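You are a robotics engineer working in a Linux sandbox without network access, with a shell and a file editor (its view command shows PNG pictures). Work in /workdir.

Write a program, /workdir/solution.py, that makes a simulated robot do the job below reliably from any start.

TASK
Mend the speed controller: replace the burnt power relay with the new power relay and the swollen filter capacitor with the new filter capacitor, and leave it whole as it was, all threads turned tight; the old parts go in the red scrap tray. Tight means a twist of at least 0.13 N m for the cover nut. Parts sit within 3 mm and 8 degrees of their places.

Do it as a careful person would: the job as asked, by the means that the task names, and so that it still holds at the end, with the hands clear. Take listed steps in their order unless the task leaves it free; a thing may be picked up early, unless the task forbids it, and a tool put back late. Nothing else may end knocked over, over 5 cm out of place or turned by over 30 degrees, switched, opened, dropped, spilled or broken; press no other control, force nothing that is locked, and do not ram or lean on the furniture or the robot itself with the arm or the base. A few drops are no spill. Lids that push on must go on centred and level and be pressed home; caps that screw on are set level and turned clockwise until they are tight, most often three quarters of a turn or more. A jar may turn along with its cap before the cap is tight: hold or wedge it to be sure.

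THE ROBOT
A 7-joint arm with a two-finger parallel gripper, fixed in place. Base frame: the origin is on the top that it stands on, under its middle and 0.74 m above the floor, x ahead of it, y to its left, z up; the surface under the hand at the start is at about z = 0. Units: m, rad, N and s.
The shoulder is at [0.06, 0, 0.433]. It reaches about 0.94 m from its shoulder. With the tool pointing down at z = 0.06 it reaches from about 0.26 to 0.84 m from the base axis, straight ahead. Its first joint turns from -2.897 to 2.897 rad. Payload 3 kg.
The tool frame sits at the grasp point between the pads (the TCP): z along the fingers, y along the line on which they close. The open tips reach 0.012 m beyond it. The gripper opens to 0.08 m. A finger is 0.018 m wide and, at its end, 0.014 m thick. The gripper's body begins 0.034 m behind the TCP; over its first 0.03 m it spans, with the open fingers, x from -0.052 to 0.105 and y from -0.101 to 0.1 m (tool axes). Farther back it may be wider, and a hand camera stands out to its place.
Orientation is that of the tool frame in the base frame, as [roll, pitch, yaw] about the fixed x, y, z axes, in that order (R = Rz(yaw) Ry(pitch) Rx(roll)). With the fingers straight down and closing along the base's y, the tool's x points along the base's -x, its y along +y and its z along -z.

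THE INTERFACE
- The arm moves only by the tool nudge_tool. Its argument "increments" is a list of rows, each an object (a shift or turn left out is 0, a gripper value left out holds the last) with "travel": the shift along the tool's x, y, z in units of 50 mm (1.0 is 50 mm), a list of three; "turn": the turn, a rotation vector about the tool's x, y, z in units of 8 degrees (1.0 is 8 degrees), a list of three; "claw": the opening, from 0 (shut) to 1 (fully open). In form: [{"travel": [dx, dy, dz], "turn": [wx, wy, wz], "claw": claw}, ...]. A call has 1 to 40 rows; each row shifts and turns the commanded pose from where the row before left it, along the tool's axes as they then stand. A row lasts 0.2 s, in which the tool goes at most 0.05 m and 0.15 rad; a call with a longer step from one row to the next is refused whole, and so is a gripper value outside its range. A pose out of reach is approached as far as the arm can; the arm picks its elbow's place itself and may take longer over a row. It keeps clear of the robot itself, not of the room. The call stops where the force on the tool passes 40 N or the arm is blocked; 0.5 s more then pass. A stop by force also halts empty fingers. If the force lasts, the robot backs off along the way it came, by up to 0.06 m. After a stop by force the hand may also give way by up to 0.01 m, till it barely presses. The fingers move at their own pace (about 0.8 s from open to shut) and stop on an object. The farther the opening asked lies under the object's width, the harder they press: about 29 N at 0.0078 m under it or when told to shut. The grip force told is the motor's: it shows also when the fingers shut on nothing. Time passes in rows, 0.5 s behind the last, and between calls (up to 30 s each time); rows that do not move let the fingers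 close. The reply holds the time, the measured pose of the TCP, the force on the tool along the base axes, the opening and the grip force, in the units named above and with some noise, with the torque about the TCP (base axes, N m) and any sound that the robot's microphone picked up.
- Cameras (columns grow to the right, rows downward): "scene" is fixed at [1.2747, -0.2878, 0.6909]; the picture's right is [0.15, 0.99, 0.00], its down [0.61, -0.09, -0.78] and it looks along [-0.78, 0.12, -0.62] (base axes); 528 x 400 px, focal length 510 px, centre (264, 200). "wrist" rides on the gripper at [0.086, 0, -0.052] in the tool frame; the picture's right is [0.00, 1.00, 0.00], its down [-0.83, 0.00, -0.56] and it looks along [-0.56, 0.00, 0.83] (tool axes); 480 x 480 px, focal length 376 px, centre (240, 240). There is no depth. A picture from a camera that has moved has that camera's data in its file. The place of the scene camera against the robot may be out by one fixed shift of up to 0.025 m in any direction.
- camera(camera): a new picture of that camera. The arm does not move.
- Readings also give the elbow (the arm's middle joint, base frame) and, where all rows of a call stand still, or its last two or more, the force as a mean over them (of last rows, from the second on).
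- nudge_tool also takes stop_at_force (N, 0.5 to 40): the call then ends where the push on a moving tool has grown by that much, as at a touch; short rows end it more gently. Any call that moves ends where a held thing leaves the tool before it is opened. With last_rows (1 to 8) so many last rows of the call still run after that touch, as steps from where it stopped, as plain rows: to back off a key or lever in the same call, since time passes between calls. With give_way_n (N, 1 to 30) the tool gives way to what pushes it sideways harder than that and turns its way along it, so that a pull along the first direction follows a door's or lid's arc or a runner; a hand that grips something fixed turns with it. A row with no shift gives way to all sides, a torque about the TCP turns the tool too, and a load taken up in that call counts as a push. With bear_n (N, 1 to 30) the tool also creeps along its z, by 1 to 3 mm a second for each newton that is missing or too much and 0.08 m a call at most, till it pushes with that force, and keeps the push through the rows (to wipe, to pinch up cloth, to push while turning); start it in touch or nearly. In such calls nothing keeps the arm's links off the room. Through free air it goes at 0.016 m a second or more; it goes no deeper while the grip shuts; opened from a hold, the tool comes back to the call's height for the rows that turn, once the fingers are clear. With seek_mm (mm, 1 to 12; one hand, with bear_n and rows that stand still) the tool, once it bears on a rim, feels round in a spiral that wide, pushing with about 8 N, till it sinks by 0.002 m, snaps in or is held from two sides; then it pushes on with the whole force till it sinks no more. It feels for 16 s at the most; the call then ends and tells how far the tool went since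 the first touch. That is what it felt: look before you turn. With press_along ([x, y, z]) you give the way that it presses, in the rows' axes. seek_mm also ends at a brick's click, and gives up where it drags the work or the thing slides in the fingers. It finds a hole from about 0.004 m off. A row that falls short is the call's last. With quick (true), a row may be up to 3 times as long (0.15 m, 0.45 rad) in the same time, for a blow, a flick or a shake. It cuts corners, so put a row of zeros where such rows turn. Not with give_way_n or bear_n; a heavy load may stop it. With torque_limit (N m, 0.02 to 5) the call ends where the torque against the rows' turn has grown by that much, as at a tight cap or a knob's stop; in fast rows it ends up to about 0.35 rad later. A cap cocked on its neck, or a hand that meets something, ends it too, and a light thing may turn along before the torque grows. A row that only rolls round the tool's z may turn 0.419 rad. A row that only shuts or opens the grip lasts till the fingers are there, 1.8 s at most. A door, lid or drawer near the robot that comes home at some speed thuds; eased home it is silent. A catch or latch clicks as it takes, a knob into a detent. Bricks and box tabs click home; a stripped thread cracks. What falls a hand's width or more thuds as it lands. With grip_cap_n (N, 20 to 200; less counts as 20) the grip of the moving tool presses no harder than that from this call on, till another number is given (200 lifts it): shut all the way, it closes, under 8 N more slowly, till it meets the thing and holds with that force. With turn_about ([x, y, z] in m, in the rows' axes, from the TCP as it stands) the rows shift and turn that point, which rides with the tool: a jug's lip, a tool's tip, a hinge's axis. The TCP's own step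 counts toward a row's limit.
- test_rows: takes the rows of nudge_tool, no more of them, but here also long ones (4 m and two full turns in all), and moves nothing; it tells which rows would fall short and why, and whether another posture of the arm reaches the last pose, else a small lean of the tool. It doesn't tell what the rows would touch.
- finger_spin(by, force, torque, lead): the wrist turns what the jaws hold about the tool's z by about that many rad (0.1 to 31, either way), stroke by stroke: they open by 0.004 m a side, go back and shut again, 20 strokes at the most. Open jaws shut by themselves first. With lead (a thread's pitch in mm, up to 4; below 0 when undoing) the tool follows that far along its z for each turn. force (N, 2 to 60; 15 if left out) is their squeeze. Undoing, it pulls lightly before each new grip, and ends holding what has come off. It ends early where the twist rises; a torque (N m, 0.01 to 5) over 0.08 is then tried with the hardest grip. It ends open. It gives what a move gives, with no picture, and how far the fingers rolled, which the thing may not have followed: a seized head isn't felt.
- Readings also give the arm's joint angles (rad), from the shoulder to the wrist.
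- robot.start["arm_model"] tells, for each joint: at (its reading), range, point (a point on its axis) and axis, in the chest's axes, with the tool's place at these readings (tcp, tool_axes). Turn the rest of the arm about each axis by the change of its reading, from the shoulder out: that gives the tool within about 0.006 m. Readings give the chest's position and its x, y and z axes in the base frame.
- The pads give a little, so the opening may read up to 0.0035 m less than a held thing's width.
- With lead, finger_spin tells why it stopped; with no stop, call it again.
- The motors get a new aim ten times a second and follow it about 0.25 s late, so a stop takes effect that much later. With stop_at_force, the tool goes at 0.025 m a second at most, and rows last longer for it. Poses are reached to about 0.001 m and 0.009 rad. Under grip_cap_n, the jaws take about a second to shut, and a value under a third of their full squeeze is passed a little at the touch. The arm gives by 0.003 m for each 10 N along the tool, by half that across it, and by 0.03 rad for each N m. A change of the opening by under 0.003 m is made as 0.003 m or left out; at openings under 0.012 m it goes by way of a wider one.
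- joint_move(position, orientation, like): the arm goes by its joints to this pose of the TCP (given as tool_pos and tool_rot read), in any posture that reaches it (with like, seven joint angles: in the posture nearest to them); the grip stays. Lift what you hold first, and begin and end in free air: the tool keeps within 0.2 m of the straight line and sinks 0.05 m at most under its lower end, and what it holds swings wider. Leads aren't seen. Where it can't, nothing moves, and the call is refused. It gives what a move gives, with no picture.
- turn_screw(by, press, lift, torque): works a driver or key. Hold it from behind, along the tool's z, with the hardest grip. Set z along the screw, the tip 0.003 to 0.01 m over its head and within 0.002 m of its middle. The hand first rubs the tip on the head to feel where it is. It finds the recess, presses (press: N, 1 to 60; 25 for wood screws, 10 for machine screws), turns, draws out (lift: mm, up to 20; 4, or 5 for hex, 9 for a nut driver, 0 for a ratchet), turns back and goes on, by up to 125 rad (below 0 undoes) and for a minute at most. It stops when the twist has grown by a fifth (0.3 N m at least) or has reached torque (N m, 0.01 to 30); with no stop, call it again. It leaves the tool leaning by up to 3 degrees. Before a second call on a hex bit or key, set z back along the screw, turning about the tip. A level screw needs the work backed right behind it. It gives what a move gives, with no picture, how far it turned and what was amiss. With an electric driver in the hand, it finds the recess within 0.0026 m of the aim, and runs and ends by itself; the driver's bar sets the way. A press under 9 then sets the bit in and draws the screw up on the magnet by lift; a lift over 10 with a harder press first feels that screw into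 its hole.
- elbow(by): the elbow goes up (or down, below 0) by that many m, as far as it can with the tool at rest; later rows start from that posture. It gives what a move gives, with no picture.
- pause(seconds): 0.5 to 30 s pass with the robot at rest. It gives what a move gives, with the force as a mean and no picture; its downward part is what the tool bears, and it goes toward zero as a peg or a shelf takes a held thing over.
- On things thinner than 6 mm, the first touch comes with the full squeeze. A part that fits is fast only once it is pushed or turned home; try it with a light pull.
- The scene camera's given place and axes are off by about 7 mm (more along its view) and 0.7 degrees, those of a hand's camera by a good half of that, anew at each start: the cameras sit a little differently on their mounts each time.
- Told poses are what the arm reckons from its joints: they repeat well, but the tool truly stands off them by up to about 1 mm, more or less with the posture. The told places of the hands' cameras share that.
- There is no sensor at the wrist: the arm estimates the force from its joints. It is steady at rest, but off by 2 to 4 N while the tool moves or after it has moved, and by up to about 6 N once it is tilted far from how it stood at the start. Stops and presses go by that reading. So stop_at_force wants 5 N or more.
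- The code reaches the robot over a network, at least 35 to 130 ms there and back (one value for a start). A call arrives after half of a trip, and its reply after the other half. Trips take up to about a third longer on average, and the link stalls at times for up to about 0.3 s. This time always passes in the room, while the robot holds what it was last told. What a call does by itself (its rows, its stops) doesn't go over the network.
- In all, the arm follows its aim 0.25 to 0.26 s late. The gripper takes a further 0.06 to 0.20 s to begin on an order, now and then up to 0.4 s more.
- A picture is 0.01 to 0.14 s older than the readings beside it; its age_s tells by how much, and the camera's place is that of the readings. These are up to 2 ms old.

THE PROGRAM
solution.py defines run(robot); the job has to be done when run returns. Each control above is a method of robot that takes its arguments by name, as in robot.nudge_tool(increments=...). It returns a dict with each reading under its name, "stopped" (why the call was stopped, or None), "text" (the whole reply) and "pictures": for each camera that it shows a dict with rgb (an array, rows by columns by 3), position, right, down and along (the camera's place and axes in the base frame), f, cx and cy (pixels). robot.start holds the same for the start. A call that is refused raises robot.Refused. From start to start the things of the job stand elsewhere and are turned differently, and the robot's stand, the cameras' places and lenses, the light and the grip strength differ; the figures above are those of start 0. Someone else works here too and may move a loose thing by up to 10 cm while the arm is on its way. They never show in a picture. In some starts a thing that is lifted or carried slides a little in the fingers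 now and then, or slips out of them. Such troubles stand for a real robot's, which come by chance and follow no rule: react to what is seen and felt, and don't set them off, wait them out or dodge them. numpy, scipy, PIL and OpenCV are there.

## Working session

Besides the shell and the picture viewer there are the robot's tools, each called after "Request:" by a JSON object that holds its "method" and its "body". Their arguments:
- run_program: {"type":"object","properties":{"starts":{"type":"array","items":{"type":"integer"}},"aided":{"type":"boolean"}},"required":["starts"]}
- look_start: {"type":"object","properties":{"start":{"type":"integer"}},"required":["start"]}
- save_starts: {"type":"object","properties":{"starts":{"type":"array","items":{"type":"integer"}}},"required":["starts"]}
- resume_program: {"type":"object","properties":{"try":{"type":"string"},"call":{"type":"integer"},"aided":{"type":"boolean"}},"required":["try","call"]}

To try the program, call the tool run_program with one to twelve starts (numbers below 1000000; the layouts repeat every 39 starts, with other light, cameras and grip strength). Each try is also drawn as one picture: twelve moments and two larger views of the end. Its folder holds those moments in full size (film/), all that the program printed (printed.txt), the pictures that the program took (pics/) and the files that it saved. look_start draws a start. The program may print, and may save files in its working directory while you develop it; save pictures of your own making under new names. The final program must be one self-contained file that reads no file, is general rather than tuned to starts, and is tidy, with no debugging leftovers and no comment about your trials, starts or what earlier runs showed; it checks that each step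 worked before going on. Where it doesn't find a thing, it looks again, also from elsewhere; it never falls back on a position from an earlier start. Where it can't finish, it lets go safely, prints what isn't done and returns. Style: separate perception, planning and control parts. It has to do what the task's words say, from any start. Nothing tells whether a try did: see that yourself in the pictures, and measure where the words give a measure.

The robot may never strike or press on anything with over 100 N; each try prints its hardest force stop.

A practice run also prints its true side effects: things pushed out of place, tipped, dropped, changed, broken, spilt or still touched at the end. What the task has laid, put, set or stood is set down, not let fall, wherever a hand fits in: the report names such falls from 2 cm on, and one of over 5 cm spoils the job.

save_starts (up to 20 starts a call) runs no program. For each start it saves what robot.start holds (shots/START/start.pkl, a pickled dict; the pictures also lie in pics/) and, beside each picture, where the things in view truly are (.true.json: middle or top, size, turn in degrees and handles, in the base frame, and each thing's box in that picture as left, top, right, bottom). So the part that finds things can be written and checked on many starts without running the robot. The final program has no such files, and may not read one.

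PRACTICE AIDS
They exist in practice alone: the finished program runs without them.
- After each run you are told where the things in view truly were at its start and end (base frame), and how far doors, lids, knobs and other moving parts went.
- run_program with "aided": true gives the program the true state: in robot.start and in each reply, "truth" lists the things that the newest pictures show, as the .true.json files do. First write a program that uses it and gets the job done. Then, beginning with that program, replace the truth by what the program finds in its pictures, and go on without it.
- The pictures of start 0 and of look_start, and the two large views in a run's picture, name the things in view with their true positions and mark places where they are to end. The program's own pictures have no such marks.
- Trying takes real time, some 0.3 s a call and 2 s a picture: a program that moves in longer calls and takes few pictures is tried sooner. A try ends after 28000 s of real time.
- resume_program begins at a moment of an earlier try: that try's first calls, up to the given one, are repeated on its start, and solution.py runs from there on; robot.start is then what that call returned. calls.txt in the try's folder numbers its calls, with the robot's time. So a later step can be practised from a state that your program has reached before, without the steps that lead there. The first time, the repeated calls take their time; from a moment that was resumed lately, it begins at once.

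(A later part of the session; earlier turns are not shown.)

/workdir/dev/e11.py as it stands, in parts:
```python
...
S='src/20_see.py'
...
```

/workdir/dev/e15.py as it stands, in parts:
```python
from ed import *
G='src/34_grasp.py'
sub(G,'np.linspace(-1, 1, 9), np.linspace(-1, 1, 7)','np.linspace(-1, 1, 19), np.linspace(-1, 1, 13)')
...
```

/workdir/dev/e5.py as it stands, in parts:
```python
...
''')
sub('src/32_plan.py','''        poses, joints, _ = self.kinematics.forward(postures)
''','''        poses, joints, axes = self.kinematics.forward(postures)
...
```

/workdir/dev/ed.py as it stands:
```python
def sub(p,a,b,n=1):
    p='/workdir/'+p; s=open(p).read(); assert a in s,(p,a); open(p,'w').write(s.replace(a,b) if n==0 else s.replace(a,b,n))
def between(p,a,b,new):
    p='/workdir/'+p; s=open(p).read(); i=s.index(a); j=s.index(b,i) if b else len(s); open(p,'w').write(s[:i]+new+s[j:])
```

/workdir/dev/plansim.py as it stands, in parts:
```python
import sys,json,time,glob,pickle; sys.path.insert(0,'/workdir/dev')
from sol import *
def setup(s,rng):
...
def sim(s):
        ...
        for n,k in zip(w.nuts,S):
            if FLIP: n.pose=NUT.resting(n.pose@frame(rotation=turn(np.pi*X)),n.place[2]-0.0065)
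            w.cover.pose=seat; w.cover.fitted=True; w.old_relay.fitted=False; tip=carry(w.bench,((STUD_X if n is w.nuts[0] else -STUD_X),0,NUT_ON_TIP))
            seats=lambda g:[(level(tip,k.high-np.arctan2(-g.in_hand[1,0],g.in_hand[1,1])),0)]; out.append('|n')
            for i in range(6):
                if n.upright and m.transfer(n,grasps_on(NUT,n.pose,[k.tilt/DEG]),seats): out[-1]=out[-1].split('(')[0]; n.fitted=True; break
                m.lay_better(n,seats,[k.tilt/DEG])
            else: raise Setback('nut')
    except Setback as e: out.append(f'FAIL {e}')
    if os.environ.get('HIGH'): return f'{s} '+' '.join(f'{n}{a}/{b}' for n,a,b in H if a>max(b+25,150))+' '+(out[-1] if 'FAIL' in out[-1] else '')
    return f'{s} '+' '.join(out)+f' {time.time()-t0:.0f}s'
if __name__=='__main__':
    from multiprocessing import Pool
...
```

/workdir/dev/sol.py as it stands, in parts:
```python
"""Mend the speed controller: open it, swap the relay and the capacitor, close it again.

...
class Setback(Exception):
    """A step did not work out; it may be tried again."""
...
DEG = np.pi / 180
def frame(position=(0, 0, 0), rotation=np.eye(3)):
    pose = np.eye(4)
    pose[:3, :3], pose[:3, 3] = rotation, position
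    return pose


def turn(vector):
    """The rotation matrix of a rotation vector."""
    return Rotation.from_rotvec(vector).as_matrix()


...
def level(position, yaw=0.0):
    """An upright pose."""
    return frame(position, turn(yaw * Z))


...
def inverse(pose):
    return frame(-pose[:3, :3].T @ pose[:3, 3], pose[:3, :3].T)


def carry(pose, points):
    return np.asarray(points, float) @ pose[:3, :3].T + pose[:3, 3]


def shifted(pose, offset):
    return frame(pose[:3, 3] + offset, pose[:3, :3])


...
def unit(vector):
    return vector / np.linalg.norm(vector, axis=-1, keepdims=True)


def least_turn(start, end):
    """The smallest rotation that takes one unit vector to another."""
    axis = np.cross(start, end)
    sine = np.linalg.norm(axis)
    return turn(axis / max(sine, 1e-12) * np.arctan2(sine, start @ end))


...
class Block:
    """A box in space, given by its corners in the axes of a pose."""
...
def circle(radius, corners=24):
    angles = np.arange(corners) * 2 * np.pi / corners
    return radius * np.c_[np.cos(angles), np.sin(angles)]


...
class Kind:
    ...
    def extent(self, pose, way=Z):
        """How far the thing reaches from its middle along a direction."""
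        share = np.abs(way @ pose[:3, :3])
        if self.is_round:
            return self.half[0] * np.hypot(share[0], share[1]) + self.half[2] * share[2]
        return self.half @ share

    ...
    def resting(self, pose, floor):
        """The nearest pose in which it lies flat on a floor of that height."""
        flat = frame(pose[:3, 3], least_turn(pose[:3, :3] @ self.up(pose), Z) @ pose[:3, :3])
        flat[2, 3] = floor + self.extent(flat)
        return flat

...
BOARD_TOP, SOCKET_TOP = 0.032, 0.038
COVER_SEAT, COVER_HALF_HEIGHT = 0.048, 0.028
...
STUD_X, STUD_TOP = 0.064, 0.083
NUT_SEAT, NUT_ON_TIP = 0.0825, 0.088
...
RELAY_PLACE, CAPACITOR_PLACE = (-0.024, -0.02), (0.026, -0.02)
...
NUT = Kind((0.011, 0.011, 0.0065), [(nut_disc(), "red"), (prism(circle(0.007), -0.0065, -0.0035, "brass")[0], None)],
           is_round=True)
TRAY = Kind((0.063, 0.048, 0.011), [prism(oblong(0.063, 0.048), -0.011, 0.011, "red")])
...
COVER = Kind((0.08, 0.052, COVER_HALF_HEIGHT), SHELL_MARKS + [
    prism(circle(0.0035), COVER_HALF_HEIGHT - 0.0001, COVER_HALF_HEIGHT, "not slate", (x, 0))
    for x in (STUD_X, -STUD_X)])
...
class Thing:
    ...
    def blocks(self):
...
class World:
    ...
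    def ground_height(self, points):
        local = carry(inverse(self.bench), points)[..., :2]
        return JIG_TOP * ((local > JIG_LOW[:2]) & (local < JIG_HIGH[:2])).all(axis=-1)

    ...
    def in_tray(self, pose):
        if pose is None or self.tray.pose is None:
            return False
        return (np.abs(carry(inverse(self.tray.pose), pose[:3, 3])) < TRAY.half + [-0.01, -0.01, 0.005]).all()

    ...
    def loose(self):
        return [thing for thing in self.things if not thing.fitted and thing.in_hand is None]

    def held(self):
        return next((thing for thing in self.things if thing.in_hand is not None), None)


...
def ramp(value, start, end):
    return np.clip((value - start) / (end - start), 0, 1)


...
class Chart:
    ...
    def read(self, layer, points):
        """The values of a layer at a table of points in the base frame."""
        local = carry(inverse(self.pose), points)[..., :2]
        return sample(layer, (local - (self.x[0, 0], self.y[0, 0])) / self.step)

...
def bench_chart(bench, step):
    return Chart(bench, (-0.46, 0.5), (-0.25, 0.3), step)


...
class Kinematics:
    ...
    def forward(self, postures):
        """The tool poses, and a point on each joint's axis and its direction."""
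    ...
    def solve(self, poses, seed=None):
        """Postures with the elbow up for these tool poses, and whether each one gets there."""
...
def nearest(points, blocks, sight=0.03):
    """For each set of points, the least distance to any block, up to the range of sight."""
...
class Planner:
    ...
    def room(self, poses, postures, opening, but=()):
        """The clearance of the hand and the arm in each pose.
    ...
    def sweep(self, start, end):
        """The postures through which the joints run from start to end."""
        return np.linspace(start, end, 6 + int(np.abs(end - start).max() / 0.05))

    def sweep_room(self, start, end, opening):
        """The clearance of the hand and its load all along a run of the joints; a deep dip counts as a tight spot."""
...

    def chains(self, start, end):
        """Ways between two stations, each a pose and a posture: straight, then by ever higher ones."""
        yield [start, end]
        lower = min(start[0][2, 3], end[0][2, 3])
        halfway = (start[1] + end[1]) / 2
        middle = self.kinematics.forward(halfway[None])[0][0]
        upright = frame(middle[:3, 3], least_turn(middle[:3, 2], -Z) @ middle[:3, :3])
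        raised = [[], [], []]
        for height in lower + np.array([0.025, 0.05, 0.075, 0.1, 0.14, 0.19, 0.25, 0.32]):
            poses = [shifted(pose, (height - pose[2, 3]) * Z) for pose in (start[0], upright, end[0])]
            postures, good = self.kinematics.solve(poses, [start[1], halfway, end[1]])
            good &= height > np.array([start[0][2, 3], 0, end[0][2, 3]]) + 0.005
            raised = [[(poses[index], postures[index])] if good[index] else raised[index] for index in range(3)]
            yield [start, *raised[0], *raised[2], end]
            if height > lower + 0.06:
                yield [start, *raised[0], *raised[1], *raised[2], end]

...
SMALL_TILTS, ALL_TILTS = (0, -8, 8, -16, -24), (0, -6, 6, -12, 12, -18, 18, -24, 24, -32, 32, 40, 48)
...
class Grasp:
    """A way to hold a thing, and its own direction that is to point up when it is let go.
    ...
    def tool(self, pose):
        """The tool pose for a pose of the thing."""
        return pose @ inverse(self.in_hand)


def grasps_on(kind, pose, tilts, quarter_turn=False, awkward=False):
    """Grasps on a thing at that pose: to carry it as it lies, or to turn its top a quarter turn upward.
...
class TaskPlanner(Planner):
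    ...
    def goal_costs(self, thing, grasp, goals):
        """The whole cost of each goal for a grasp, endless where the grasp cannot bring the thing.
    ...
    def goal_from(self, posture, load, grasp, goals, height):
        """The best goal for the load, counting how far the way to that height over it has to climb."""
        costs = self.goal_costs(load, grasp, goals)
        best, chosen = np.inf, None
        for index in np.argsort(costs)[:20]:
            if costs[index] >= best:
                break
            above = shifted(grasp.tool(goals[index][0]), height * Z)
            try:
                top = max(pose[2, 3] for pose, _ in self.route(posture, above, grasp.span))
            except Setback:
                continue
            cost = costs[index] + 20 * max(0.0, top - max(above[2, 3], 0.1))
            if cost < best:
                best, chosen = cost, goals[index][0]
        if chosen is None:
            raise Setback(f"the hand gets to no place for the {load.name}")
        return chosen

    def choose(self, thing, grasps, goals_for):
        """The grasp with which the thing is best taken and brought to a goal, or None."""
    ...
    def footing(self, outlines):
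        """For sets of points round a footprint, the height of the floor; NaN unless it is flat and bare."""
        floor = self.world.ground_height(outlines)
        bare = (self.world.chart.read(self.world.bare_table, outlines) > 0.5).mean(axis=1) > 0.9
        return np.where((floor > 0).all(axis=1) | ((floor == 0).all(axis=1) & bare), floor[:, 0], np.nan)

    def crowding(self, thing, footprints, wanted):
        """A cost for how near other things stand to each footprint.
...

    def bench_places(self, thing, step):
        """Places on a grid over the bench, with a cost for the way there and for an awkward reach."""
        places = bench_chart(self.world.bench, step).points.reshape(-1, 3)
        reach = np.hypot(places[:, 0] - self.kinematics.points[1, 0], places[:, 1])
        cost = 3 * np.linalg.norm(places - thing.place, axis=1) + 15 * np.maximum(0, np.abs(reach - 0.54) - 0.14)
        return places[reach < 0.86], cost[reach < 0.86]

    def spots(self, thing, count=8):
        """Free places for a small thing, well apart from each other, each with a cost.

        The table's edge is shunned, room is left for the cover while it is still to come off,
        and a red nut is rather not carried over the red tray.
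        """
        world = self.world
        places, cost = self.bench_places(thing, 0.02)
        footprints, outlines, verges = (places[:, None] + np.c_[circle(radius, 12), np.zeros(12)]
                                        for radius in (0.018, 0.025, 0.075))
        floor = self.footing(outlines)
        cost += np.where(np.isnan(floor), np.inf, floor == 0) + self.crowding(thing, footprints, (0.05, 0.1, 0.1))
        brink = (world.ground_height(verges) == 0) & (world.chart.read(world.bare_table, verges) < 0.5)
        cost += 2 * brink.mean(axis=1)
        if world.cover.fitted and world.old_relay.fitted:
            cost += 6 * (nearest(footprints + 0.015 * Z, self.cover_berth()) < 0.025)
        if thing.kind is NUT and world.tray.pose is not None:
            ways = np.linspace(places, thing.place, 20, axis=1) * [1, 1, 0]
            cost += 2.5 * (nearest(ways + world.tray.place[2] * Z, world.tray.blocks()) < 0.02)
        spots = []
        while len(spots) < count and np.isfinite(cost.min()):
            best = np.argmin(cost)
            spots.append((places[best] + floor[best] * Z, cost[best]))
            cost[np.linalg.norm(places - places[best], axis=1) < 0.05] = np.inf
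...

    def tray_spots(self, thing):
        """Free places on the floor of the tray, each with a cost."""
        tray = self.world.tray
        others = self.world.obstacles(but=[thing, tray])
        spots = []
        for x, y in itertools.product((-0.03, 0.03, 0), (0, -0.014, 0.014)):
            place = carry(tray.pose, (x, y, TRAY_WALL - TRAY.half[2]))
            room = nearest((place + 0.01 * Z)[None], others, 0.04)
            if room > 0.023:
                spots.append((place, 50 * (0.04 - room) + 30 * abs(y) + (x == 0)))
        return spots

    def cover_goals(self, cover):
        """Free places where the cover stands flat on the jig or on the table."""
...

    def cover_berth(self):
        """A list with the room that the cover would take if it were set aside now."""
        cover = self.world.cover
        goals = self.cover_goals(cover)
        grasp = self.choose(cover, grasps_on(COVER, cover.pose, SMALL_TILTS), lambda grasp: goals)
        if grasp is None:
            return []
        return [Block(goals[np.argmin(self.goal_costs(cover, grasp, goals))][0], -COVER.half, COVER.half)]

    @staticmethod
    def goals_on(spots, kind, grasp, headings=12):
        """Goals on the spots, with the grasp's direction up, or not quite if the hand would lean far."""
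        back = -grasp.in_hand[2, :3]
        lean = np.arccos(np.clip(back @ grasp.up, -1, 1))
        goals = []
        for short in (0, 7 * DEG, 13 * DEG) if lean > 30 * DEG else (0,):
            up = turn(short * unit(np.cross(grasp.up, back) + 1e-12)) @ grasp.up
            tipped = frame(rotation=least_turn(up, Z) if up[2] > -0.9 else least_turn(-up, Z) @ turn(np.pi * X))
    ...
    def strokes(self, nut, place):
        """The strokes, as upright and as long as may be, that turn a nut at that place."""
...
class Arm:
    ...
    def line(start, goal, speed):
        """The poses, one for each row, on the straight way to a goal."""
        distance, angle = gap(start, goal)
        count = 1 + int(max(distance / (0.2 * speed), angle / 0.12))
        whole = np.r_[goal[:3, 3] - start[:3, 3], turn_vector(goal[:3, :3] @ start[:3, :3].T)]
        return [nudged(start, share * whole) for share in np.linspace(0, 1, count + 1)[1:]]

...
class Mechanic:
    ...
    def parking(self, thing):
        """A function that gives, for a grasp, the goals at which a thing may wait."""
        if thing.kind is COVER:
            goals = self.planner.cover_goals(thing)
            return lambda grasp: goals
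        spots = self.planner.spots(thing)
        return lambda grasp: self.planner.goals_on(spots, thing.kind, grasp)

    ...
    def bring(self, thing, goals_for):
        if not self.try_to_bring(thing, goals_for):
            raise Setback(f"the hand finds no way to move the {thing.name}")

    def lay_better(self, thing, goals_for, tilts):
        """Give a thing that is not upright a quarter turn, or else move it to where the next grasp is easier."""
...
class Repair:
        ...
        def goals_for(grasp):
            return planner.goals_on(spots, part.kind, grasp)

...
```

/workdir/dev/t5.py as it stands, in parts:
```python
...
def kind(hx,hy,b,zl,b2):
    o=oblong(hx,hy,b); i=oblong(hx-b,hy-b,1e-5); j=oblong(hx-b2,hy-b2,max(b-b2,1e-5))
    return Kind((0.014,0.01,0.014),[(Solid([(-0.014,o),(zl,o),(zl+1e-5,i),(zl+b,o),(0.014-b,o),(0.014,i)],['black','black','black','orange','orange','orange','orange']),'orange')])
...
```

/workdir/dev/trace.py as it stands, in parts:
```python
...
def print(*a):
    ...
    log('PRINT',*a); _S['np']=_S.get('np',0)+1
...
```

View /workdir/tmp/bare.png

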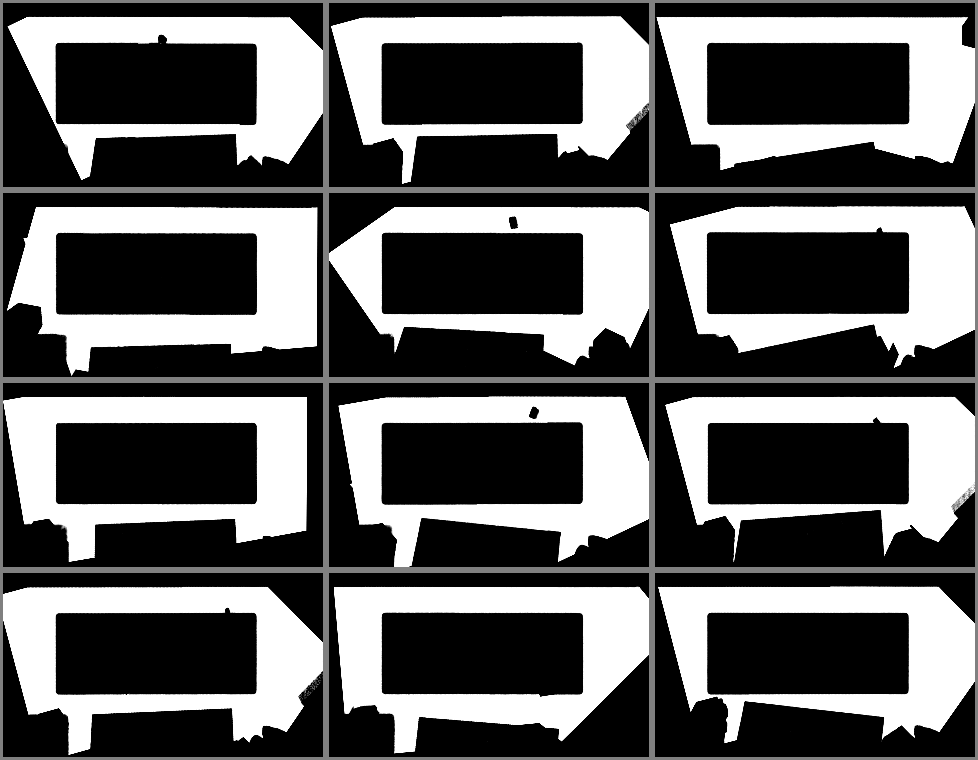

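```bash
cd /workdir && cp -r src tmp/src_candidate_1 && python3 - <<'EOF'
import sys; sys.path.insert(0,'dev')
from ed import *
P='src/32_plan.py'
between(P,'    def chains(self, start, end):',None,'''    def hazard(self, thing, places):
        """How much harm the thing might do or come to if it fell at these places: 0 on free ground, 1 for much.

        It could go over the table's edge, the cover could scatter small parts, and a red nut is lost in the red tray.
        """
        world = self.world
        verges = places[:, None] + np.c_[np.vstack([circle(0.045, 12), circle(0.085, 12)]), np.zeros(24)]
        brink = (world.ground_height(verges) == 0) & (world.chart.read(world.bare_table, verges) < 0.5)
        hazard = 4 * brink.mean(axis=1)
        for other in world.loose():
            if other is not thing and other.pose is not None:
                grave = not world.in_tray(other.pose) if thing.kind is COVER else (thing.kind, other.kind) == (NUT, TRAY)
                distance = nearest((places * [1, 1, 0] + other.place[2] * Z)[:, None], other.blocks(), 0.12)
                hazard += (1 if grave else 0.2) * ramp(distance - thing.kind.half[:2].mean(), 0.03, -0.005)
        return hazard

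    def peril(self, postures):
        """The load's hazard, summed along the way through these postures. Length, height and halts add to it."""
        load = self.world.held()
        run = np.vstack([self.sweep(start, end) for start, end in zip(postures, postures[1:])])
        places = (self.kinematics.forward(run)[0] @ load.in_hand)[:, :3, 3]
        lengths = np.linalg.norm(np.diff(places, axis=0), axis=1)
        return (lengths * places[1:, 2] / 0.08) @ (0.1 + self.hazard(load, places[1:])) + 0.004 * len(postures)

    def chains(self, start, end):
        """Ways between two stations, each a pose and a posture: straight, then by ever higher ones."""
        yield [start, end]
        lower = min(start[0][2, 3], end[0][2, 3])
        halfway = (start[1] + end[1]) / 2
        middle = self.kinematics.forward(halfway[None])[0][0]
        upright = frame(middle[:3, 3], least_turn(middle[:3, 2], -Z) @ middle[:3, :3])
        raised = [[], [], []]
        for height in lower + np.array([0.025, 0.05, 0.075, 0.1, 0.14, 0.19, 0.25, 0.32]):
            poses = [shifted(pose, (height - pose[2, 3]) * Z) for pose in (start[0], upright, end[0])]
            postures, good = self.kinematics.solve(poses, [start[1], halfway, end[1]])
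            good &= height > np.array([start[0][2, 3], 0, end[0][2, 3]]) + 0.005
            raised = [[(poses[index], postures[index])] if good[index] else raised[index] for index in range(3)]
            yield [start, *raised[0], *raised[2], end]
            if height > lower + 0.06:
                yield [start, *raised[0], *raised[1], *raised[2], end]

    def detours(self, start, end):
        """Ways between two stations by a third one that lies to either side of the straight line."""
        way, halfway = (end[0] - start[0])[:3, 3], (start[1] + end[1]) / 2
        if np.linalg.norm(way[:2]) < 0.1:
            return []
        middle = frame(start[0][:3, 3] + way / 2, self.kinematics.forward(halfway[None])[0][0, :3, :3])
        poses = [shifted(middle, aside * unit(np.cross(way, Z)) + lift * Z)
                 for aside in np.arange(-3, 4) * 0.035 for lift in (0, 0.02, 0.04)]
        postures, good = self.kinematics.solve(poses, halfway)
        return [[start, (poses[index], postures[index]), end] for index in np.nonzero(good)[0]]

    def route(self, posture, goal, opening):
        """The stations by which the joints take the hand to the goal: low, and with a load the least perilous."""
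        (arrival,), (good,) = self.kinematics.solve([goal])
        if not good:
            raise Setback("a pose is out of reach")
        start, end = (self.kinematics.forward(posture[None])[0][0], posture), (goal, arrival)
        chains = self.chains(start, end)
        if self.world.held():
            chains = sorted([*chains, *self.detours(start, end)],
                            key=lambda chain: self.peril([station[1] for station in chain]))
        best, chosen = -np.inf, None
        for chain in chains:
            rooms = [self.sweep_room(a[1], b[1], opening) for a, b in zip(chain, chain[1:])]
            wanted = np.full(len(rooms), 0.012)
            wanted[0] = min(wanted[0], rooms[0][0] - 0.002)
            wanted[-1] = min(wanted[-1], rooms[-1][-1] - 0.002)
            least = np.array([room.min() for room in rooms])
            if (least >= wanted).all():
                return chain[1:]
            if (least >= np.minimum(wanted, 0.003)).all() and (least - wanted).min() > best:
                best, chosen = (least - wanted).min(), chain[1:]
        if chosen is None:
            raise Setback("there is no free way for the arm")
        return chosen


''')
P='src/34_grasp.py'
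sub(P,'''        """The best goal for the load, counting how far the way to that height over it has to climb."""''',
'''        """The best goal for the load, counting the peril of the way to that height over it."""''')
sub(P,'''                top = max(pose[2, 3] for pose, _ in self.route(posture, above, grasp.span))
            except Setback:
                continue
            cost = costs[index] + 20 * max(0.0, top - max(above[2, 3], 0.1))
''','''                poses, postures = zip(*self.route(posture, above, grasp.span))
            except Setback:
                continue
            climb = max(0.0, max(pose[2, 3] for pose in poses) - max(above[2, 3], 0.1))
            cost = costs[index] + 20 * climb + 10 * self.peril([posture, *postures])
''')
between(P,'    def bench_places(','    def tray_spots(','''    def bench_places(self, thing, step):
        """Places on a grid over the bench, with a cost for the way there, its hazards and an awkward reach."""
        places = bench_chart(self.world.bench, step).points.reshape(-1, 3)
        reach = np.hypot(places[:, 0] - self.kinematics.points[1, 0], places[:, 1])
        places, reach = places[reach < 0.86], reach[reach < 0.86]
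        hazards = [self.hazard(thing, way) for way in np.linspace(thing.place, places, 10)]
        way = np.linalg.norm(places - thing.place, axis=1) * (3 + 10 * np.mean(hazards, axis=0))
        return places, way + 3 * hazards[-1] + 15 * np.maximum(0, np.abs(reach - 0.54) - 0.14)

    def spots(self, thing, count=8):
        """Free places for a small thing, well apart from each other, each with a cost.

        Room is left for the cover while it is still to come off.
        """
        world = self.world
        places, cost = self.bench_places(thing, 0.01)
        footprints, outlines = (places[:, None] + np.c_[circle(radius, 12), np.zeros(12)] for radius in (0.018, 0.025))
        floor = self.footing(outlines)
        cost += np.where(np.isnan(floor), np.inf, floor == 0) + self.crowding(thing, footprints, (0.05, 0.1, 0.1))
        if world.cover.fitted and world.old_relay.fitted:
            berth, way = self.cover_berth()
            cost += 6 * (nearest(footprints + 0.015 * Z, berth) < 0.025) + 2 * (nearest(footprints + 0.015 * Z, way) < 0)
        spots = []
        while len(spots) < count and np.isfinite(cost.min()):
            best = np.argmin(cost)
            spots.append((places[best] + floor[best] * Z, cost[best]))
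            cost[np.linalg.norm(places - places[best], axis=1) < 0.05] = np.inf
        return spots

''')
between(P,'    def cover_berth(self):','    @staticmethod','''    def cover_berth(self):
        """Blocks for the room that the cover would take if it were set aside now, and for the ground on its way."""
        cover = self.world.cover
        goals = self.cover_goals(cover)
        grasp = self.choose(cover, grasps_on(COVER, cover.pose, SMALL_TILTS), lambda grasp: goals)
        if grasp is None:
            return [], []
        goal = goals[np.argmin(self.goal_costs(cover, grasp, goals))][0]
        way = goal[:3, 3] - cover.place
        lane = level(cover.place * [1, 1, 0], np.arctan2(way[1], way[0]))
        return [Block(goal, -COVER.half, COVER.half)], [Block(lane, (0, -0.07, 0), (np.linalg.norm(way), 0.07, 0.05))]

''')
EOF
tail -5 tmp/src_candidate_1/32_plan.py | cat -A | tail -4; cat src/[0-9]*.py > dev/sol.py; python3 -m pyflakes dev/sol.py; awk 'length>120{print FILENAME": "FNR}' src/*.py
cat > dev/drawsim.py <<'EOF'
# draw the loaded routes of a planned job in the bench frame; arg: module, out, starts
import sys,importlib; sys.path.insert(0,'/workdir/dev')
import plansim; from plansim import *
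def P(w,p):
    l=carry(inverse(w.bench),p); return np.int32(np.stack([(l[...,0]+0.3)*640,(0.16-l[...,1])*640],-1))
def draw(s):
    w,pl=setup(s%39,np.random.default_rng(s)); im=np.full((250,520,3),255,np.uint8); out=[]; t0=time.time(); per=[]; slow=[0]
    def box(pose,h,c,t=1): cv2.polylines(im,[P(w,carry(pose,np.array([[1,1,0],[1,-1,0],[-1,-1,0],[-1,1,0]])*h))],True,c,t)
    box(w.bench@frame((0,-0.01,0)),np.array([0.3,0.12,0]),(170,170,170)); box(w.bench@frame((0,0.1,0)),np.array([0.48,0.31,0]),(0,150,0)); box(w.bench,COVER.half,(0,0,0)); box(w.tray.pose,TRAY.half,(0,0,200))
    col={'cover':(160,80,0),'nut':(0,0,255),'relay':(0,150,255),'capacitor':(255,0,200)}
    for t in (w.new_relay,w.new_capacitor): cv2.circle(im,tuple(P(w,t.place).tolist()),8,col[t.name.split()[-1]],-1)
    def carry_to(thing,g,G,h0,h1):
        a=shifted(g.tool(thing.pose),h0*Z); q=pl.kinematics.solve([a])[0][0]; thing.in_hand=g.in_hand; thing.fitted=False; t1=time.time()
        goal=pl.goal_from(q,thing,g,G,h1); r=pl.route(q,shifted(g.tool(goal),h1*Z),g.width); slow[0]=max(slow[0],time.time()-t1)
        qs=[q]+[x for _,x in r]; run=np.vstack([pl.sweep(x,y) for x,y in zip(qs,qs[1:])]); pts=(pl.kinematics.forward(run)[0]@g.in_hand)[:,:3,3]
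        c=col[thing.name.split()[-1]]; cv2.polylines(im,[P(w,pts)],False,c,2 if thing.kind is COVER else 1)
        out.append(f"{thing.name.split()[-1][:3]}{len(r)}/{pts[:,2].max()*100:.0f}")
        thing.in_hand=None; thing.pose=thing.kind.resting(goal,goal[2,3]-thing.kind.extent(goal))
        box(thing.pose,COVER.half,c) if thing.kind is COVER else cv2.circle(im,tuple(P(w,thing.place).tolist()),7,c,1)
    class M(Mechanic):
        def __init__(s): s.planner,s.world=pl,w
        def transfer(s,thing,grasps,goals_for):
            g=pl.choose(thing,grasps,goals_for)
            if not g: out.append('x'); return False
            G=goals_for(g); seat=len(G) in (1,18)
            carry_to(thing,g,G,0.071 if thing.kind is COVER and thing.fitted else 0.035,(0.075 if thing.kind is COVER else 0.06) if seat else 0.035); return True
    m=M(); S=[]
    try:
        for n in w.nuts:
            k=pl.strokes(n,n.place); S.append(k); g=Grasp(inverse(k.pose(n.place,k.high))@n.pose,0.022,Z,0); n.in_hand=g.in_hand; n.fitted=False
            carry_to(n,g,m.parking(n)(g),0.038,0.035)
        m.bring(w.cover,m.parking(w.cover))
        for old,new,place in ((w.old_relay,w.new_relay,RELAY_PLACE),(w.old_capacitor,w.new_capacitor,CAPACITOR_PLACE)):
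            sp=pl.tray_spots(old); m.bring(old,lambda g:pl.goals_on(sp,old.kind,g))
            pose=w.bench@frame((*place,BOARD_TOP+new.kind.half[2])); G=[(pose@level((0,0,0),y*DEG),0) for y in (range(0,360,20) if new.kind.is_round else [0])]
            for i in range(6):
                if new.upright and m.transfer(new,grasps_on(new.kind,new.pose,SMALL_TILTS),lambda g:G): new.fitted=True; break
                m.lay_better(new,lambda g:G,SMALL_TILTS)
            else: raise Setback('never')
        seat=w.bench@frame((0,0,COVER_SEAT))
        if not m.transfer(w.cover,grasps_on(COVER,w.cover.pose,SMALL_TILTS),lambda g:[(seat,0)]): raise Setback('cover')
        for n,k in zip(w.nuts,S):
            if FLIP: n.pose=NUT.resting(n.pose@frame(rotation=turn(np.pi*X)),n.place[2]-0.0065)
            w.cover.pose=seat; w.cover.fitted=True; w.old_relay.fitted=False; tip=carry(w.bench,((STUD_X if n is w.nuts[0] else -STUD_X),0,NUT_ON_TIP))
            seats=lambda g:[(level(tip,k.high-np.arctan2(-g.in_hand[1,0],g.in_hand[1,1])),0)]
            for i in range(6):
                if n.upright and m.transfer(n,grasps_on(NUT,n.pose,[k.tilt/DEG]),seats): n.fitted=True; break
                m.lay_better(n,seats,[k.tilt/DEG])
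            else: raise Setback('nut')
    except Setback as e: out.append(f'FAIL {e}')
    cv2.putText(im,str(s),(4,16),0,0.6,(0,0,0),2)
    return im,f'{s} '+' '.join(out)+f' {time.time()-t0:.0f}s slow{slow[0]:.0f}'
if __name__=='__main__':
    from multiprocessing import Pool
    ims=[]
    with Pool(2) as p:
        for im,r in p.imap(draw,map(int,sys.argv[2:])): ims.append(im); print(r,flush=True)
    ims+=[ims[0]*0]*(-len(ims)%3); cv2.imwrite(sys.argv[1],np.vstack([np.hstack(ims[i:i+3]) for i in range(0,len(ims),3)]))
EOF
export OMP_NUM_THREADS=1 OPENBLAS_NUM_THREADS=1; time timeout 560 python3 dev/drawsim.py tmp/draw.png $(seq 0 11)
```

```text
            raise Setback("there is no free way for the arm")$
        return chosen$
$
$
src/32_plan.py: 102
src/34_grasp.py: 229
0 nut2/12 nut2/12 cov2/13 rel2/11 x rel2/7 rel3/11 rel1/11 cap2/8 cap3/8 cap2/11 cov2/13 nut2/15 nut1/15 68s slow23
1 nut2/12 nut2/12 cov2/13 rel2/11 x x rel1/5 rel1/6 rel2/11 cap2/8 cap1/6 cap1/11 cov2/13 nut1/15 nut2/15 59s slow15
2 nut2/12 nut2/12 cov2/13 rel2/11 x rel3/13 rel3/8 rel1/11 cap2/8 x cap1/5 cap1/6 cap1/11 cov2/13 nut2/15 nut2/15 71s slow20
3 nut2/12 nut2/12 cov2/12 rel2/11 rel1/6 rel1/11 cap2/8 cap2/8 cap1/11 cov2/12 nut2/15 nut2/15 49s slow13
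4 nut2/12 nut2/12 cov2/13 rel2/11 x rel1/5 rel3/8 rel2/11 cap2/8 cap3/8 cap1/11 cov2/13 nut2/15 nut2/15 42s slow6
5 nut2/12 nut2/12 cov2/12 rel2/11 rel2/6 rel2/12 cap2/8 x cap1/5 cap3/8 cap1/11 cov2/13 nut2/15 nut1/15 77s slow22
6 nut2/12 nut2/12 cov2/13 rel2/11 x rel3/8 rel3/10 rel2/11 cap2/8 x cap1/5 cap1/6 cap1/11 cov2/13 nut2/15 nut2/15 55s slow8
7 nut2/12 nut2/12 cov2/13 rel2/11 x rel1/5 rel2/10 rel2/11 cap2/8 cap1/6 cap1/11 cov2/13 nut1/15 nut2/15 47s slow8
8 nut2/12 nut2/12 cov2/13 rel2/11 rel4/13 rel2/11 cap2/8 cap1/6 cap1/11 cov2/13 nut2/15 nut2/15 68s slow24
9 nut2/12 nut2/12 cov2/13 rel2/11 rel1/6 rel2/11 cap2/8 x cap1/5 cap1/6 cap1/11 cov2/13 nut2/15 nut2/15 50s slow15
10 nut2/12 nut2/12 cov2/13 rel2/11 x x rel2/7 rel3/8 rel2/11 cap2/8 x cap1/5 cap3/8 cap1/11 cov2/13 nut2/15 nut1/15 54s slow5
11 nut2/12 nut2/12 cov2/12 rel2/11 x x rel1/5 rel1/6 rel1/11 cap2/11 cap2/12 cov2/12 nut2/15 nut2/15 69s slow17
python3.13: No module named pyflakes

real	6m12.835s
user	11m38.413s
sys	0m3.487s
```

View /workdir/tmp/draw.png

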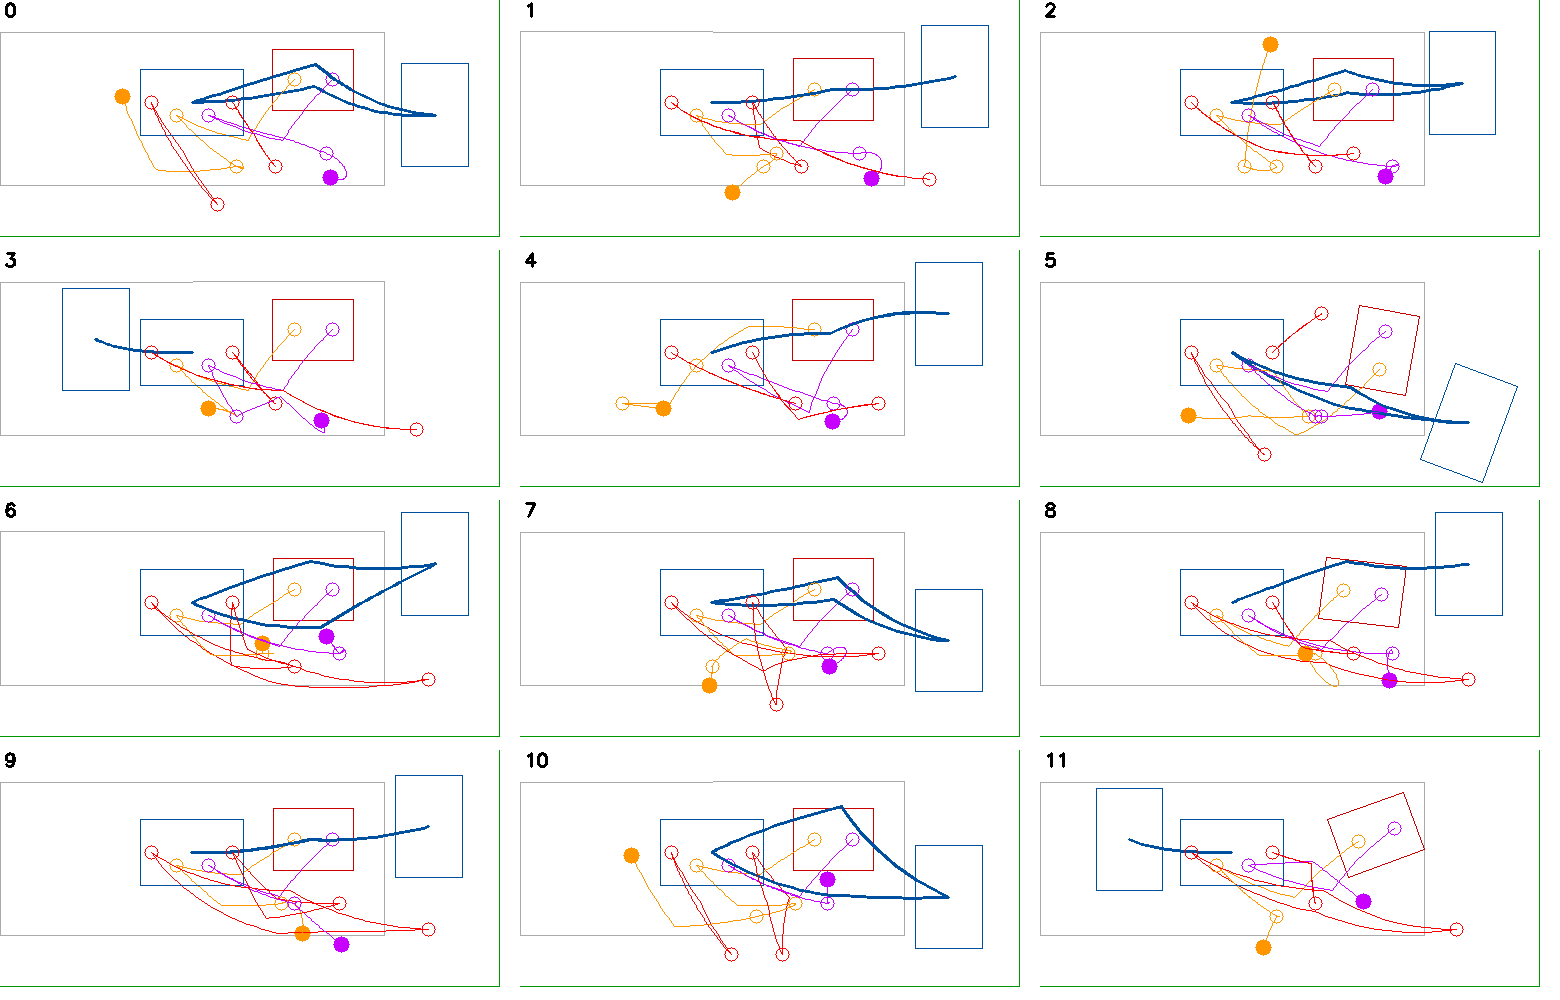

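```bash
cd /workdir && python3 - <<'EOF'
import sys; sys.path.insert(0,'dev')
from ed import *
P='src/34_grasp.py'
sub(P,'''        """The best goal for the load, counting the peril of the way to that height over it."""''',
'''        """The best goal for the load, counting how far the way to that height over it has to climb."""''')
sub(P,'''                poses, postures = zip(*self.route(posture, above, grasp.span))
            except Setback:
                continue
            climb = max(0.0, max(pose[2, 3] for pose in poses) - max(above[2, 3], 0.1))
            cost = costs[index] + 20 * climb + 10 * self.peril([posture, *postures])
''','''                top = max(pose[2, 3] for pose, _ in self.route(posture, above, grasp.span))
            except Setback:
                continue
            cost = costs[index] + 20 * max(0.0, top - max(above[2, 3], 0.1, height_now))
''')
sub(P,'''        best, chosen = np.inf, None
        for index in np.argsort(costs)[:20]:''','''        height_now = self.kinematics.forward(posture[None])[0][0, 2, 3]
        best, chosen = np.inf, None
        for index in np.argsort(costs)[:20]:''')
sub(P,'''            cost += 6 * (nearest(footprints + 0.015 * Z, berth) < 0.025) + 2 * (nearest(footprints + 0.015 * Z, way) < 0)
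''','''            cost += 6 * (nearest(footprints + 0.015 * Z, berth) < 0.025)
            cost += 3 * (nearest(footprints + 0.015 * Z, way) < 0)
''')
P='src/32_plan.py'
sub(P,'''                grave = not world.in_tray(other.pose) if thing.kind is COVER else (thing.kind, other.kind) == (NUT, TRAY)
                distance = nearest((places * [1, 1, 0] + other.place[2] * Z)[:, None], other.blocks(), 0.12)
                hazard += (1 if grave else 0.2) * ramp(distance - thing.kind.half[:2].mean(), 0.03, -0.005)
''','''                scatters = thing.kind is COVER and not world.in_tray(other.pose)
                harm = 2.5 if scatters else 1.0 if thing.kind is NUT and other.kind is TRAY else 0.2
                distance = nearest((places * [1, 1, 0] + other.place[2] * Z)[:, None], other.blocks(), 0.12)
                hazard += harm * ramp(distance - thing.kind.half[:2].mean(), 0.03, -0.005)
''')
EOF
cat src/[0-9]*.py > dev/sol.py; sed -n 12,232p src/20_see.py; sed -n 300,349p src/20_see.py
```

```text
    return cv2.remap(image, pixels[..., 0], pixels[..., 1], cv2.INTER_LINEAR, borderValue=0)


def colour_cast(pictures):
    """The tint of a camera and the light, judged by the things that are nearly grey."""
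    pixels = np.vstack([picture["rgb"][::4, ::4].reshape(-1, 3) for picture in pictures]).astype(float)
    pixels = pixels[(pixels.max(axis=1) < 250) & (pixels.mean(axis=1) > np.percentile(pixels.mean(axis=1), 60))]
    cast = np.ones(3)
    for limit in (0.2, 0.12, 0.08):
        grey = pixels[1 - (pixels / cast).min(axis=1) / (pixels / cast).max(axis=1) < limit]
        if len(grey) > 50:
            cast = np.median(grey / grey.mean(axis=1, keepdims=True), axis=0)
    return cast


class View:
    """One picture and the place of its camera."""

    def __init__(self, picture, cast, correction=np.eye(4)):
        self.told = frame(picture["position"], turn(turn_vector(
            np.c_[picture["right"], picture["down"], picture["along"]])))
        self.pose = self.told @ correction
        self.focal = picture["f"]
        self.centre = np.array([picture["cx"], picture["cy"]]) - 0.5
        self.rgb = (picture["rgb"] / cast).astype(np.float32)
        self.blind, self.on_cover = np.zeros((2, *self.rgb.shape[:2]), np.uint8)
        self.tints = {}

    @property
    def eye(self):
        return self.pose[:3, 3]

    def project(self, points):
        local = (np.asarray(points) - self.eye) @ self.pose[:3, :3]
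        return np.clip(self.centre + self.focal * local[..., :2] / np.maximum(local[..., 2:], 1e-4), -5e3, 5e3)

    def scale(self, point):
        """Pixels to a metre at a point."""
        return self.focal / max(0.03, (point - self.eye) @ self.pose[:3, 2])

    def shade(self, mask, points):
        """Fill in what a convex body with these points covers."""
        points = points[(points - self.eye) @ self.pose[:3, 2] > 0.01]
        if len(points) > 2:
            cv2.fillConvexPoly(mask, cv2.convexHull(np.int32(self.project(points).round())), 1)

    def tint(self, colour):
        """How much each pixel has of a colour, from 0 to 1."""
        if colour not in self.tints:
            self.tints[colour] = np.float32(self._tint(colour))
        return self.tints[colour]

    def _tint(self, colour):
        if colour.startswith("not "):
            return 1 - self.tint(colour[4:])
        smooth = cv2.GaussianBlur(self.rgb, (0, 0), 0.7)
        red, green, blue = smooth.transpose(2, 0, 1)
        top = smooth.max(axis=2) + 6
        strength = (top - 6 - smooth.min(axis=2)) / top
        warmth = (green - blue) / np.maximum(red - blue, 1)
        if colour == "red":
            return ramp((red - np.maximum(green, blue)) / top, 0.16, 0.32) * ramp(warmth, 0.3, 0.2)
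        if colour == "orange":
            return ramp((red - blue) / top, 0.27, 0.42) * ramp(warmth, 0.15, 0.23) * ramp(warmth, 0.78, 0.68)
        if colour == "brass":
            return np.maximum(ramp((red - blue) / top, 0.2, 0.3) * ramp(warmth, 0.3, 0.45), ramp(green, 225, 245))
        if colour == "blue":
            off_hue = np.maximum(1.2 * (green - red), 0.15 * (red - green))
            # Where it mirrors the green table, a capacitor's glossy side has much the colour of the cover.
            mirroring = ramp(cv2.blur(self.tint("green"), (61, 61)), 0.05, 0.15) * (1 - self.on_cover)
            return np.maximum(ramp((blue - green - off_hue) / top, 0.04, 0.14), mirroring * self.tint("slate"))
        if colour == "slate":
            return (ramp((blue - red) / top, 0.07, 0.15) * ramp((blue - green) / top, -0.02, 0.02)
                    * ramp(blue - red, 4, 9))
        if colour == "green":
            return ramp((green - np.maximum(red, blue)) / top, 0.04, 0.12)
        around = cv2.dilate(cv2.blur(top, (7, 7)), np.ones((41, 41), np.uint8))
        return ramp(top / around, 0.5, 0.36) * np.maximum(ramp(strength, 0.4, 0.28), ramp(warmth, 0.2, 0.12))

    def clear(self, blocks, colour=None, point=None):
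        """Where the picture can tell about a thing of that colour at that point: 1, else 0.

        Left out are the fingers, things of the same colour and things that stand in front.
        """
        mask = self.blind.copy()
        for block in blocks:
            alike = block.colour is not None and block.colour in (colour, "any")
            if alike or (point is not None and block.may_hide(self.eye, point) and block.distance(point) > 0):
                self.shade(mask, block.edge_points())
        mask[[0, -1]] = mask[:, [0, -1]] = 1
        return 1 - np.float32(cv2.dilate(mask, np.ones((5, 5), np.uint8)))


def trace(view, clear, solid, colour, pose, reach):
    """Find the border of a coloured patch in a picture, within reach (in pixels) of the model.

    Gives points of the model, the outward direction of the border there, where it was found,
    and the number of places that were tried.
    """
    ends = solid.border(carry(inverse(pose), view.eye), colour)
    along = np.diff(view.project(carry(pose, ends)), axis=1)[:, 0]
    lengths = np.linalg.norm(along, axis=1) + 1e-9
    total = lengths.sum()
    if total < 6:
        return np.zeros((0, 3)), np.zeros((0, 2)), np.zeros((0, 2)), 0
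    places = np.arange(1, total, max(2.0, total / 160))
    edge = np.searchsorted(np.cumsum(lengths), places)
    share = ((np.cumsum(lengths)[edge] - places) / lengths[edge])[:, None]
    points = ends[edge, 0] * share + ends[edge, 1] * (1 - share)
    outward = along[edge, ::-1] * [-1, 1] / lengths[edge, None]
    expected = view.project(carry(pose, points))

    offsets = np.arange(-np.ceil(reach) - 2, np.ceil(reach) + 2.1, 0.5)
    line = expected[:, None] + offsets[:, None] * outward[:, None]
    sums = np.cumsum(sample(view.tint(colour), line), axis=1)
    drop = (sums[:, 4:-4] - sums[:, :-8] - sums[:, 8:] + sums[:, 4:-4]) / 4
    best = np.argmax(drop - 0.35 * np.abs(offsets[4:-4] + 0.25) / reach, axis=1)
    found = expected + (offsets[4:-4][best, None] + 0.25) * outward
    tried = sample(clear, expected[None])[0] > 0.99
    good = tried & (drop[np.arange(len(best)), best] > 0.35) & (sample(clear, found[None])[0] > 0.99)

    across = sample(view.rgb, found[:, None] + np.arange(-2, 2.1, 0.5)[:, None] * outward[:, None])
    contrast = across[:, 0] - across[:, -1]
    inner = ((across - across[:, -1:]) * contrast[:, None]).sum(axis=2) / ((contrast ** 2).sum(axis=1)[:, None] + 1)
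    found += np.clip(0.5 * np.clip(inner, 0, 1).sum(axis=1) - 2.25, -1, 1)[:, None] * outward
    return points[good], outward[good], found[good], tried.sum()


# How far a fit may shift (m) and turn (rad) a thing along and about x, y and z.
ON_THE_LEVEL = np.array([0.02, 0.02, 1e-5, 1e-4, 1e-4, 0.4])
NEARLY_LEVEL = np.array([0.02, 0.02, 0.01, 0.005, 0.005, 0.4])
ANY_WAY = np.array([0.02, 0.02, 0.003, 0.1, 0.1, 0.4])
TUMBLED = np.array([0.03, 0.03, 0.03, 0.5, 0.5, 0.5])
UPRIGHT = np.array([0.005, 0.005, 0.003, 1e-4, 1e-4, 0.05])
IN_THE_JAWS = np.array([0.003, 0.0004, 0.002, 0.01, 0.03, 0.01])


class Study:
    """Measures one kind of thing near a point in some views."""

    def __init__(self, views, kind, point, blocks=()):
        self.kind = kind
        self.sights = [(view, view.clear(blocks, kind.colour, point)) for view in views]

    def traces(self, pose, reach):
        """For each view and mark, the view and what `trace` gives; the reach is in metres."""
        return [(view, *trace(view, clear, solid, colour, pose, np.clip(reach * view.scale(pose[:3, 3]), 2, 40)))
                for view, clear in self.sights for solid, colour in self.kind.marks]

    def fit(self, start, freedom, reaches=(0.006, 0.003, 0.0015, 0.0008)):
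        """The pose near the start at which the model's borders lie on those in the pictures."""
        change = np.zeros(6)
        if self.kind.is_round:
            freedom = np.r_[freedom[:3], np.where(np.abs(start[:3, 2]) > 0.9, 1e-4, freedom[3:])]
        for reach in reaches:
            traces = [each for each in self.traces(nudged(start, change), reach) if len(each[1])]
            for _ in range(3):
                pose = nudged(start, change)
                normal, right = np.diag(freedom ** -2.0), -change / freedom ** 2
                for view, points, outward, found, _ in traces:
                    placed = carry(pose, points)
                    local = (placed - view.eye) @ view.pose[:3, :3]
                    miss = ((found - view.project(placed)) * outward).sum(axis=1)
                    slope = np.c_[outward, -(outward * local[:, :2]).sum(axis=1) / local[:, 2]]
                    slope = view.focal * slope / local[:, 2:] @ view.pose[:3, :3].T
                    slope = np.c_[slope, np.cross(placed - pose[:3, 3], slope)]
                    usual = max(0.7, 0.4 * reach * view.scale(pose[:3, 3]))
                    weighted = slope.T * 0.25 / (1 + (miss / usual) ** 2)
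                    normal, right = normal + weighted @ slope, right + weighted @ miss
                change = change + np.linalg.solve(normal, right)
        return nudged(start, change)

    def matched(self, pose):
        """The share of the model's visible borders that the pictures show where it has them."""
        traces = self.traces(pose, 0.001)
        close = sum((np.abs(((found - view.project(carry(pose, points))) * outward).sum(axis=1)) < 1.5).sum()
                    for view, points, outward, found, _ in traces)
        return close / max(20, sum(each[-1] for each in traces))

    def likeness(self, pose):
        """How well the thing, drawn at that pose, matches the pictures: about 1 at best.

        Also gives the largest share of it that shows in one of those where its colour faces the camera.
        """
        common, either, accents, whole, showing = 0.0, 1e-9, 0.0, 1e-9, 0.0
        for view, clear in self.sights:
            margin = 0.004 * view.scale(pose[:3, 3])
            outline = view.project(carry(pose, np.vstack([solid.corners for solid, _ in self.kind.marks])))
            low = np.maximum(outline.min(axis=0) - margin, 0).astype(int)
            high = np.minimum(outline.max(axis=0) + margin, clear.shape[::-1]).astype(int)
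            if (high - low < 4).any():
                continue
            window = slice(low[1], high[1]), slice(low[0], high[0])
            drawn = self._draw(view, pose, low, high)
            weight = clear[window] * (1 - drawn.get("vague", 0))
            weight *= cv2.distanceTransform(np.uint8(sum(drawn.values()) == 0), cv2.DIST_L2, 3) < margin
            body, tint = drawn.get(self.kind.colour, 0), view.tint(self.kind.colour)[window]
            common += (np.minimum(body, tint) * weight).sum()
            either += (np.maximum(body, tint) * weight).sum()
            for accent in drawn.keys() & {"black", "brass"}:
                accents += (drawn[accent] * (2 * view.tint(accent)[window] - 1) * weight).sum()
            whole += (sum(drawn.values()) * weight).sum()
            area = cv2.contourArea(cv2.convexHull(np.float32(outline)))
            if np.sum(body) > 0.08 * area:
                showing = max(showing, (sum(drawn.values()) * clear[window]).sum() / (area + 1))
        return common / either * (1 + 0.7 * accents / whole), showing

    def _draw(self, view, pose, low, high):
        """For each colour, the pixels of a window where the thing shows in it; grazed faces are vague."""
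        canvas, names = np.zeros((high - low)[::-1], np.uint8), [self.kind.colour]
        eye = carry(inverse(pose), view.eye)
        for solid, _ in sorted(self.kind.marks, key=lambda mark: mark[0].corners[:, 2].mean() * eye[2]):
            pixels = np.int32((view.project(carry(pose, solid.corners)) - low) * 16)
            facing, far_first = solid.facing(eye), np.argsort(-np.linalg.norm(solid.middles - eye, axis=1))
            for face in far_first[facing[far_first] > 0]:
                name = solid.colours[face] if facing[face] > 0.35 else "vague"
                if name not in names:
                    names.append(name)
                cv2.fillConvexPoly(canvas, pixels[solid.faces[face]], names.index(name) + 1, shift=4)
        return {name: np.float32(canvas == index + 1) for index, name in enumerate(names)}

def spot_pattern(kind):
    def pattern(x, y):
        radius = np.hypot(x, y)
        colours = (kind.colour, "brass") if kind is NUT else (kind.colour,)
        return [(colour, 1.0, radius < 0.012) for colour in colours] + [
            (colour, -1.0, (radius > 0.021) & (radius < 0.028)) for colour in colours]
    return pattern


HALF_TURN = np.arange(0, 180, 6) * DEG


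def find_controller(views):
    """Likely poses of the bench frame, best first; its x points towards the robot's side."""
    chart = Chart(np.eye(4), (-0.3, 1.1), (-1.0, 1.0), 0.005)
    benches = []
    for score, pose in chart.search(views, closed_pattern, 0.082, 0.1, HALF_TURN):
        if score > 0.75:
            away = pose[:2, 0] @ pose[:2, 3] > 0
            benches.append(level((*pose[:2, 3], 0), yaw_of(pose) + away * np.pi))
    return benches


def calibrate(views, bench):
    """The error of the hand camera's mount and the bench frame, from views of the closed cover."""
    def unpack(values):
        return nudged(np.eye(4), values[:6]), nudged(cover, np.r_[values[6:8], 0, 0, 0, values[8]])

    def misses(values):
        correction, pose = unpack(values)
        for view in views:
            view.pose = view.told @ correction
        return np.concatenate([((found - view.project(carry(pose, points))) * outward).sum(axis=1)
                               for view, points, outward, found, _ in traces] + [2 * values / spread])

    cover = bench @ frame((0, 0, COVER_SEAT))
    spread = np.array([0.006, 0.006, 0.01] + [0.01] * 3 + [0.05, 0.05, 0.5])
    traces, values = [], np.zeros(9)
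    for view in views:
        study = Study([view], CLOSED_COVER, cover[:3, 3])
        pose = study.fit(cover, NEARLY_LEVEL, (0.016, 0.012, 0.008, 0.005, 0.003, 0.0015))
        traces += study.traces(pose, 0.0015)
    for _ in range(3):
        values = least_squares(misses, values, loss="soft_l1", f_scale=0.5, x_scale=spread).x
        misses(values)
        traces = Study(views, CLOSED_COVER, cover[:3, 3]).traces(unpack(values)[1], 0.0012)
    correction, pose = unpack(values)
    return correction, level((*pose[:2, 3], 0), yaw_of(pose)), Study(views, CLOSED_COVER, cover[:3, 3]).matched(pose)
```

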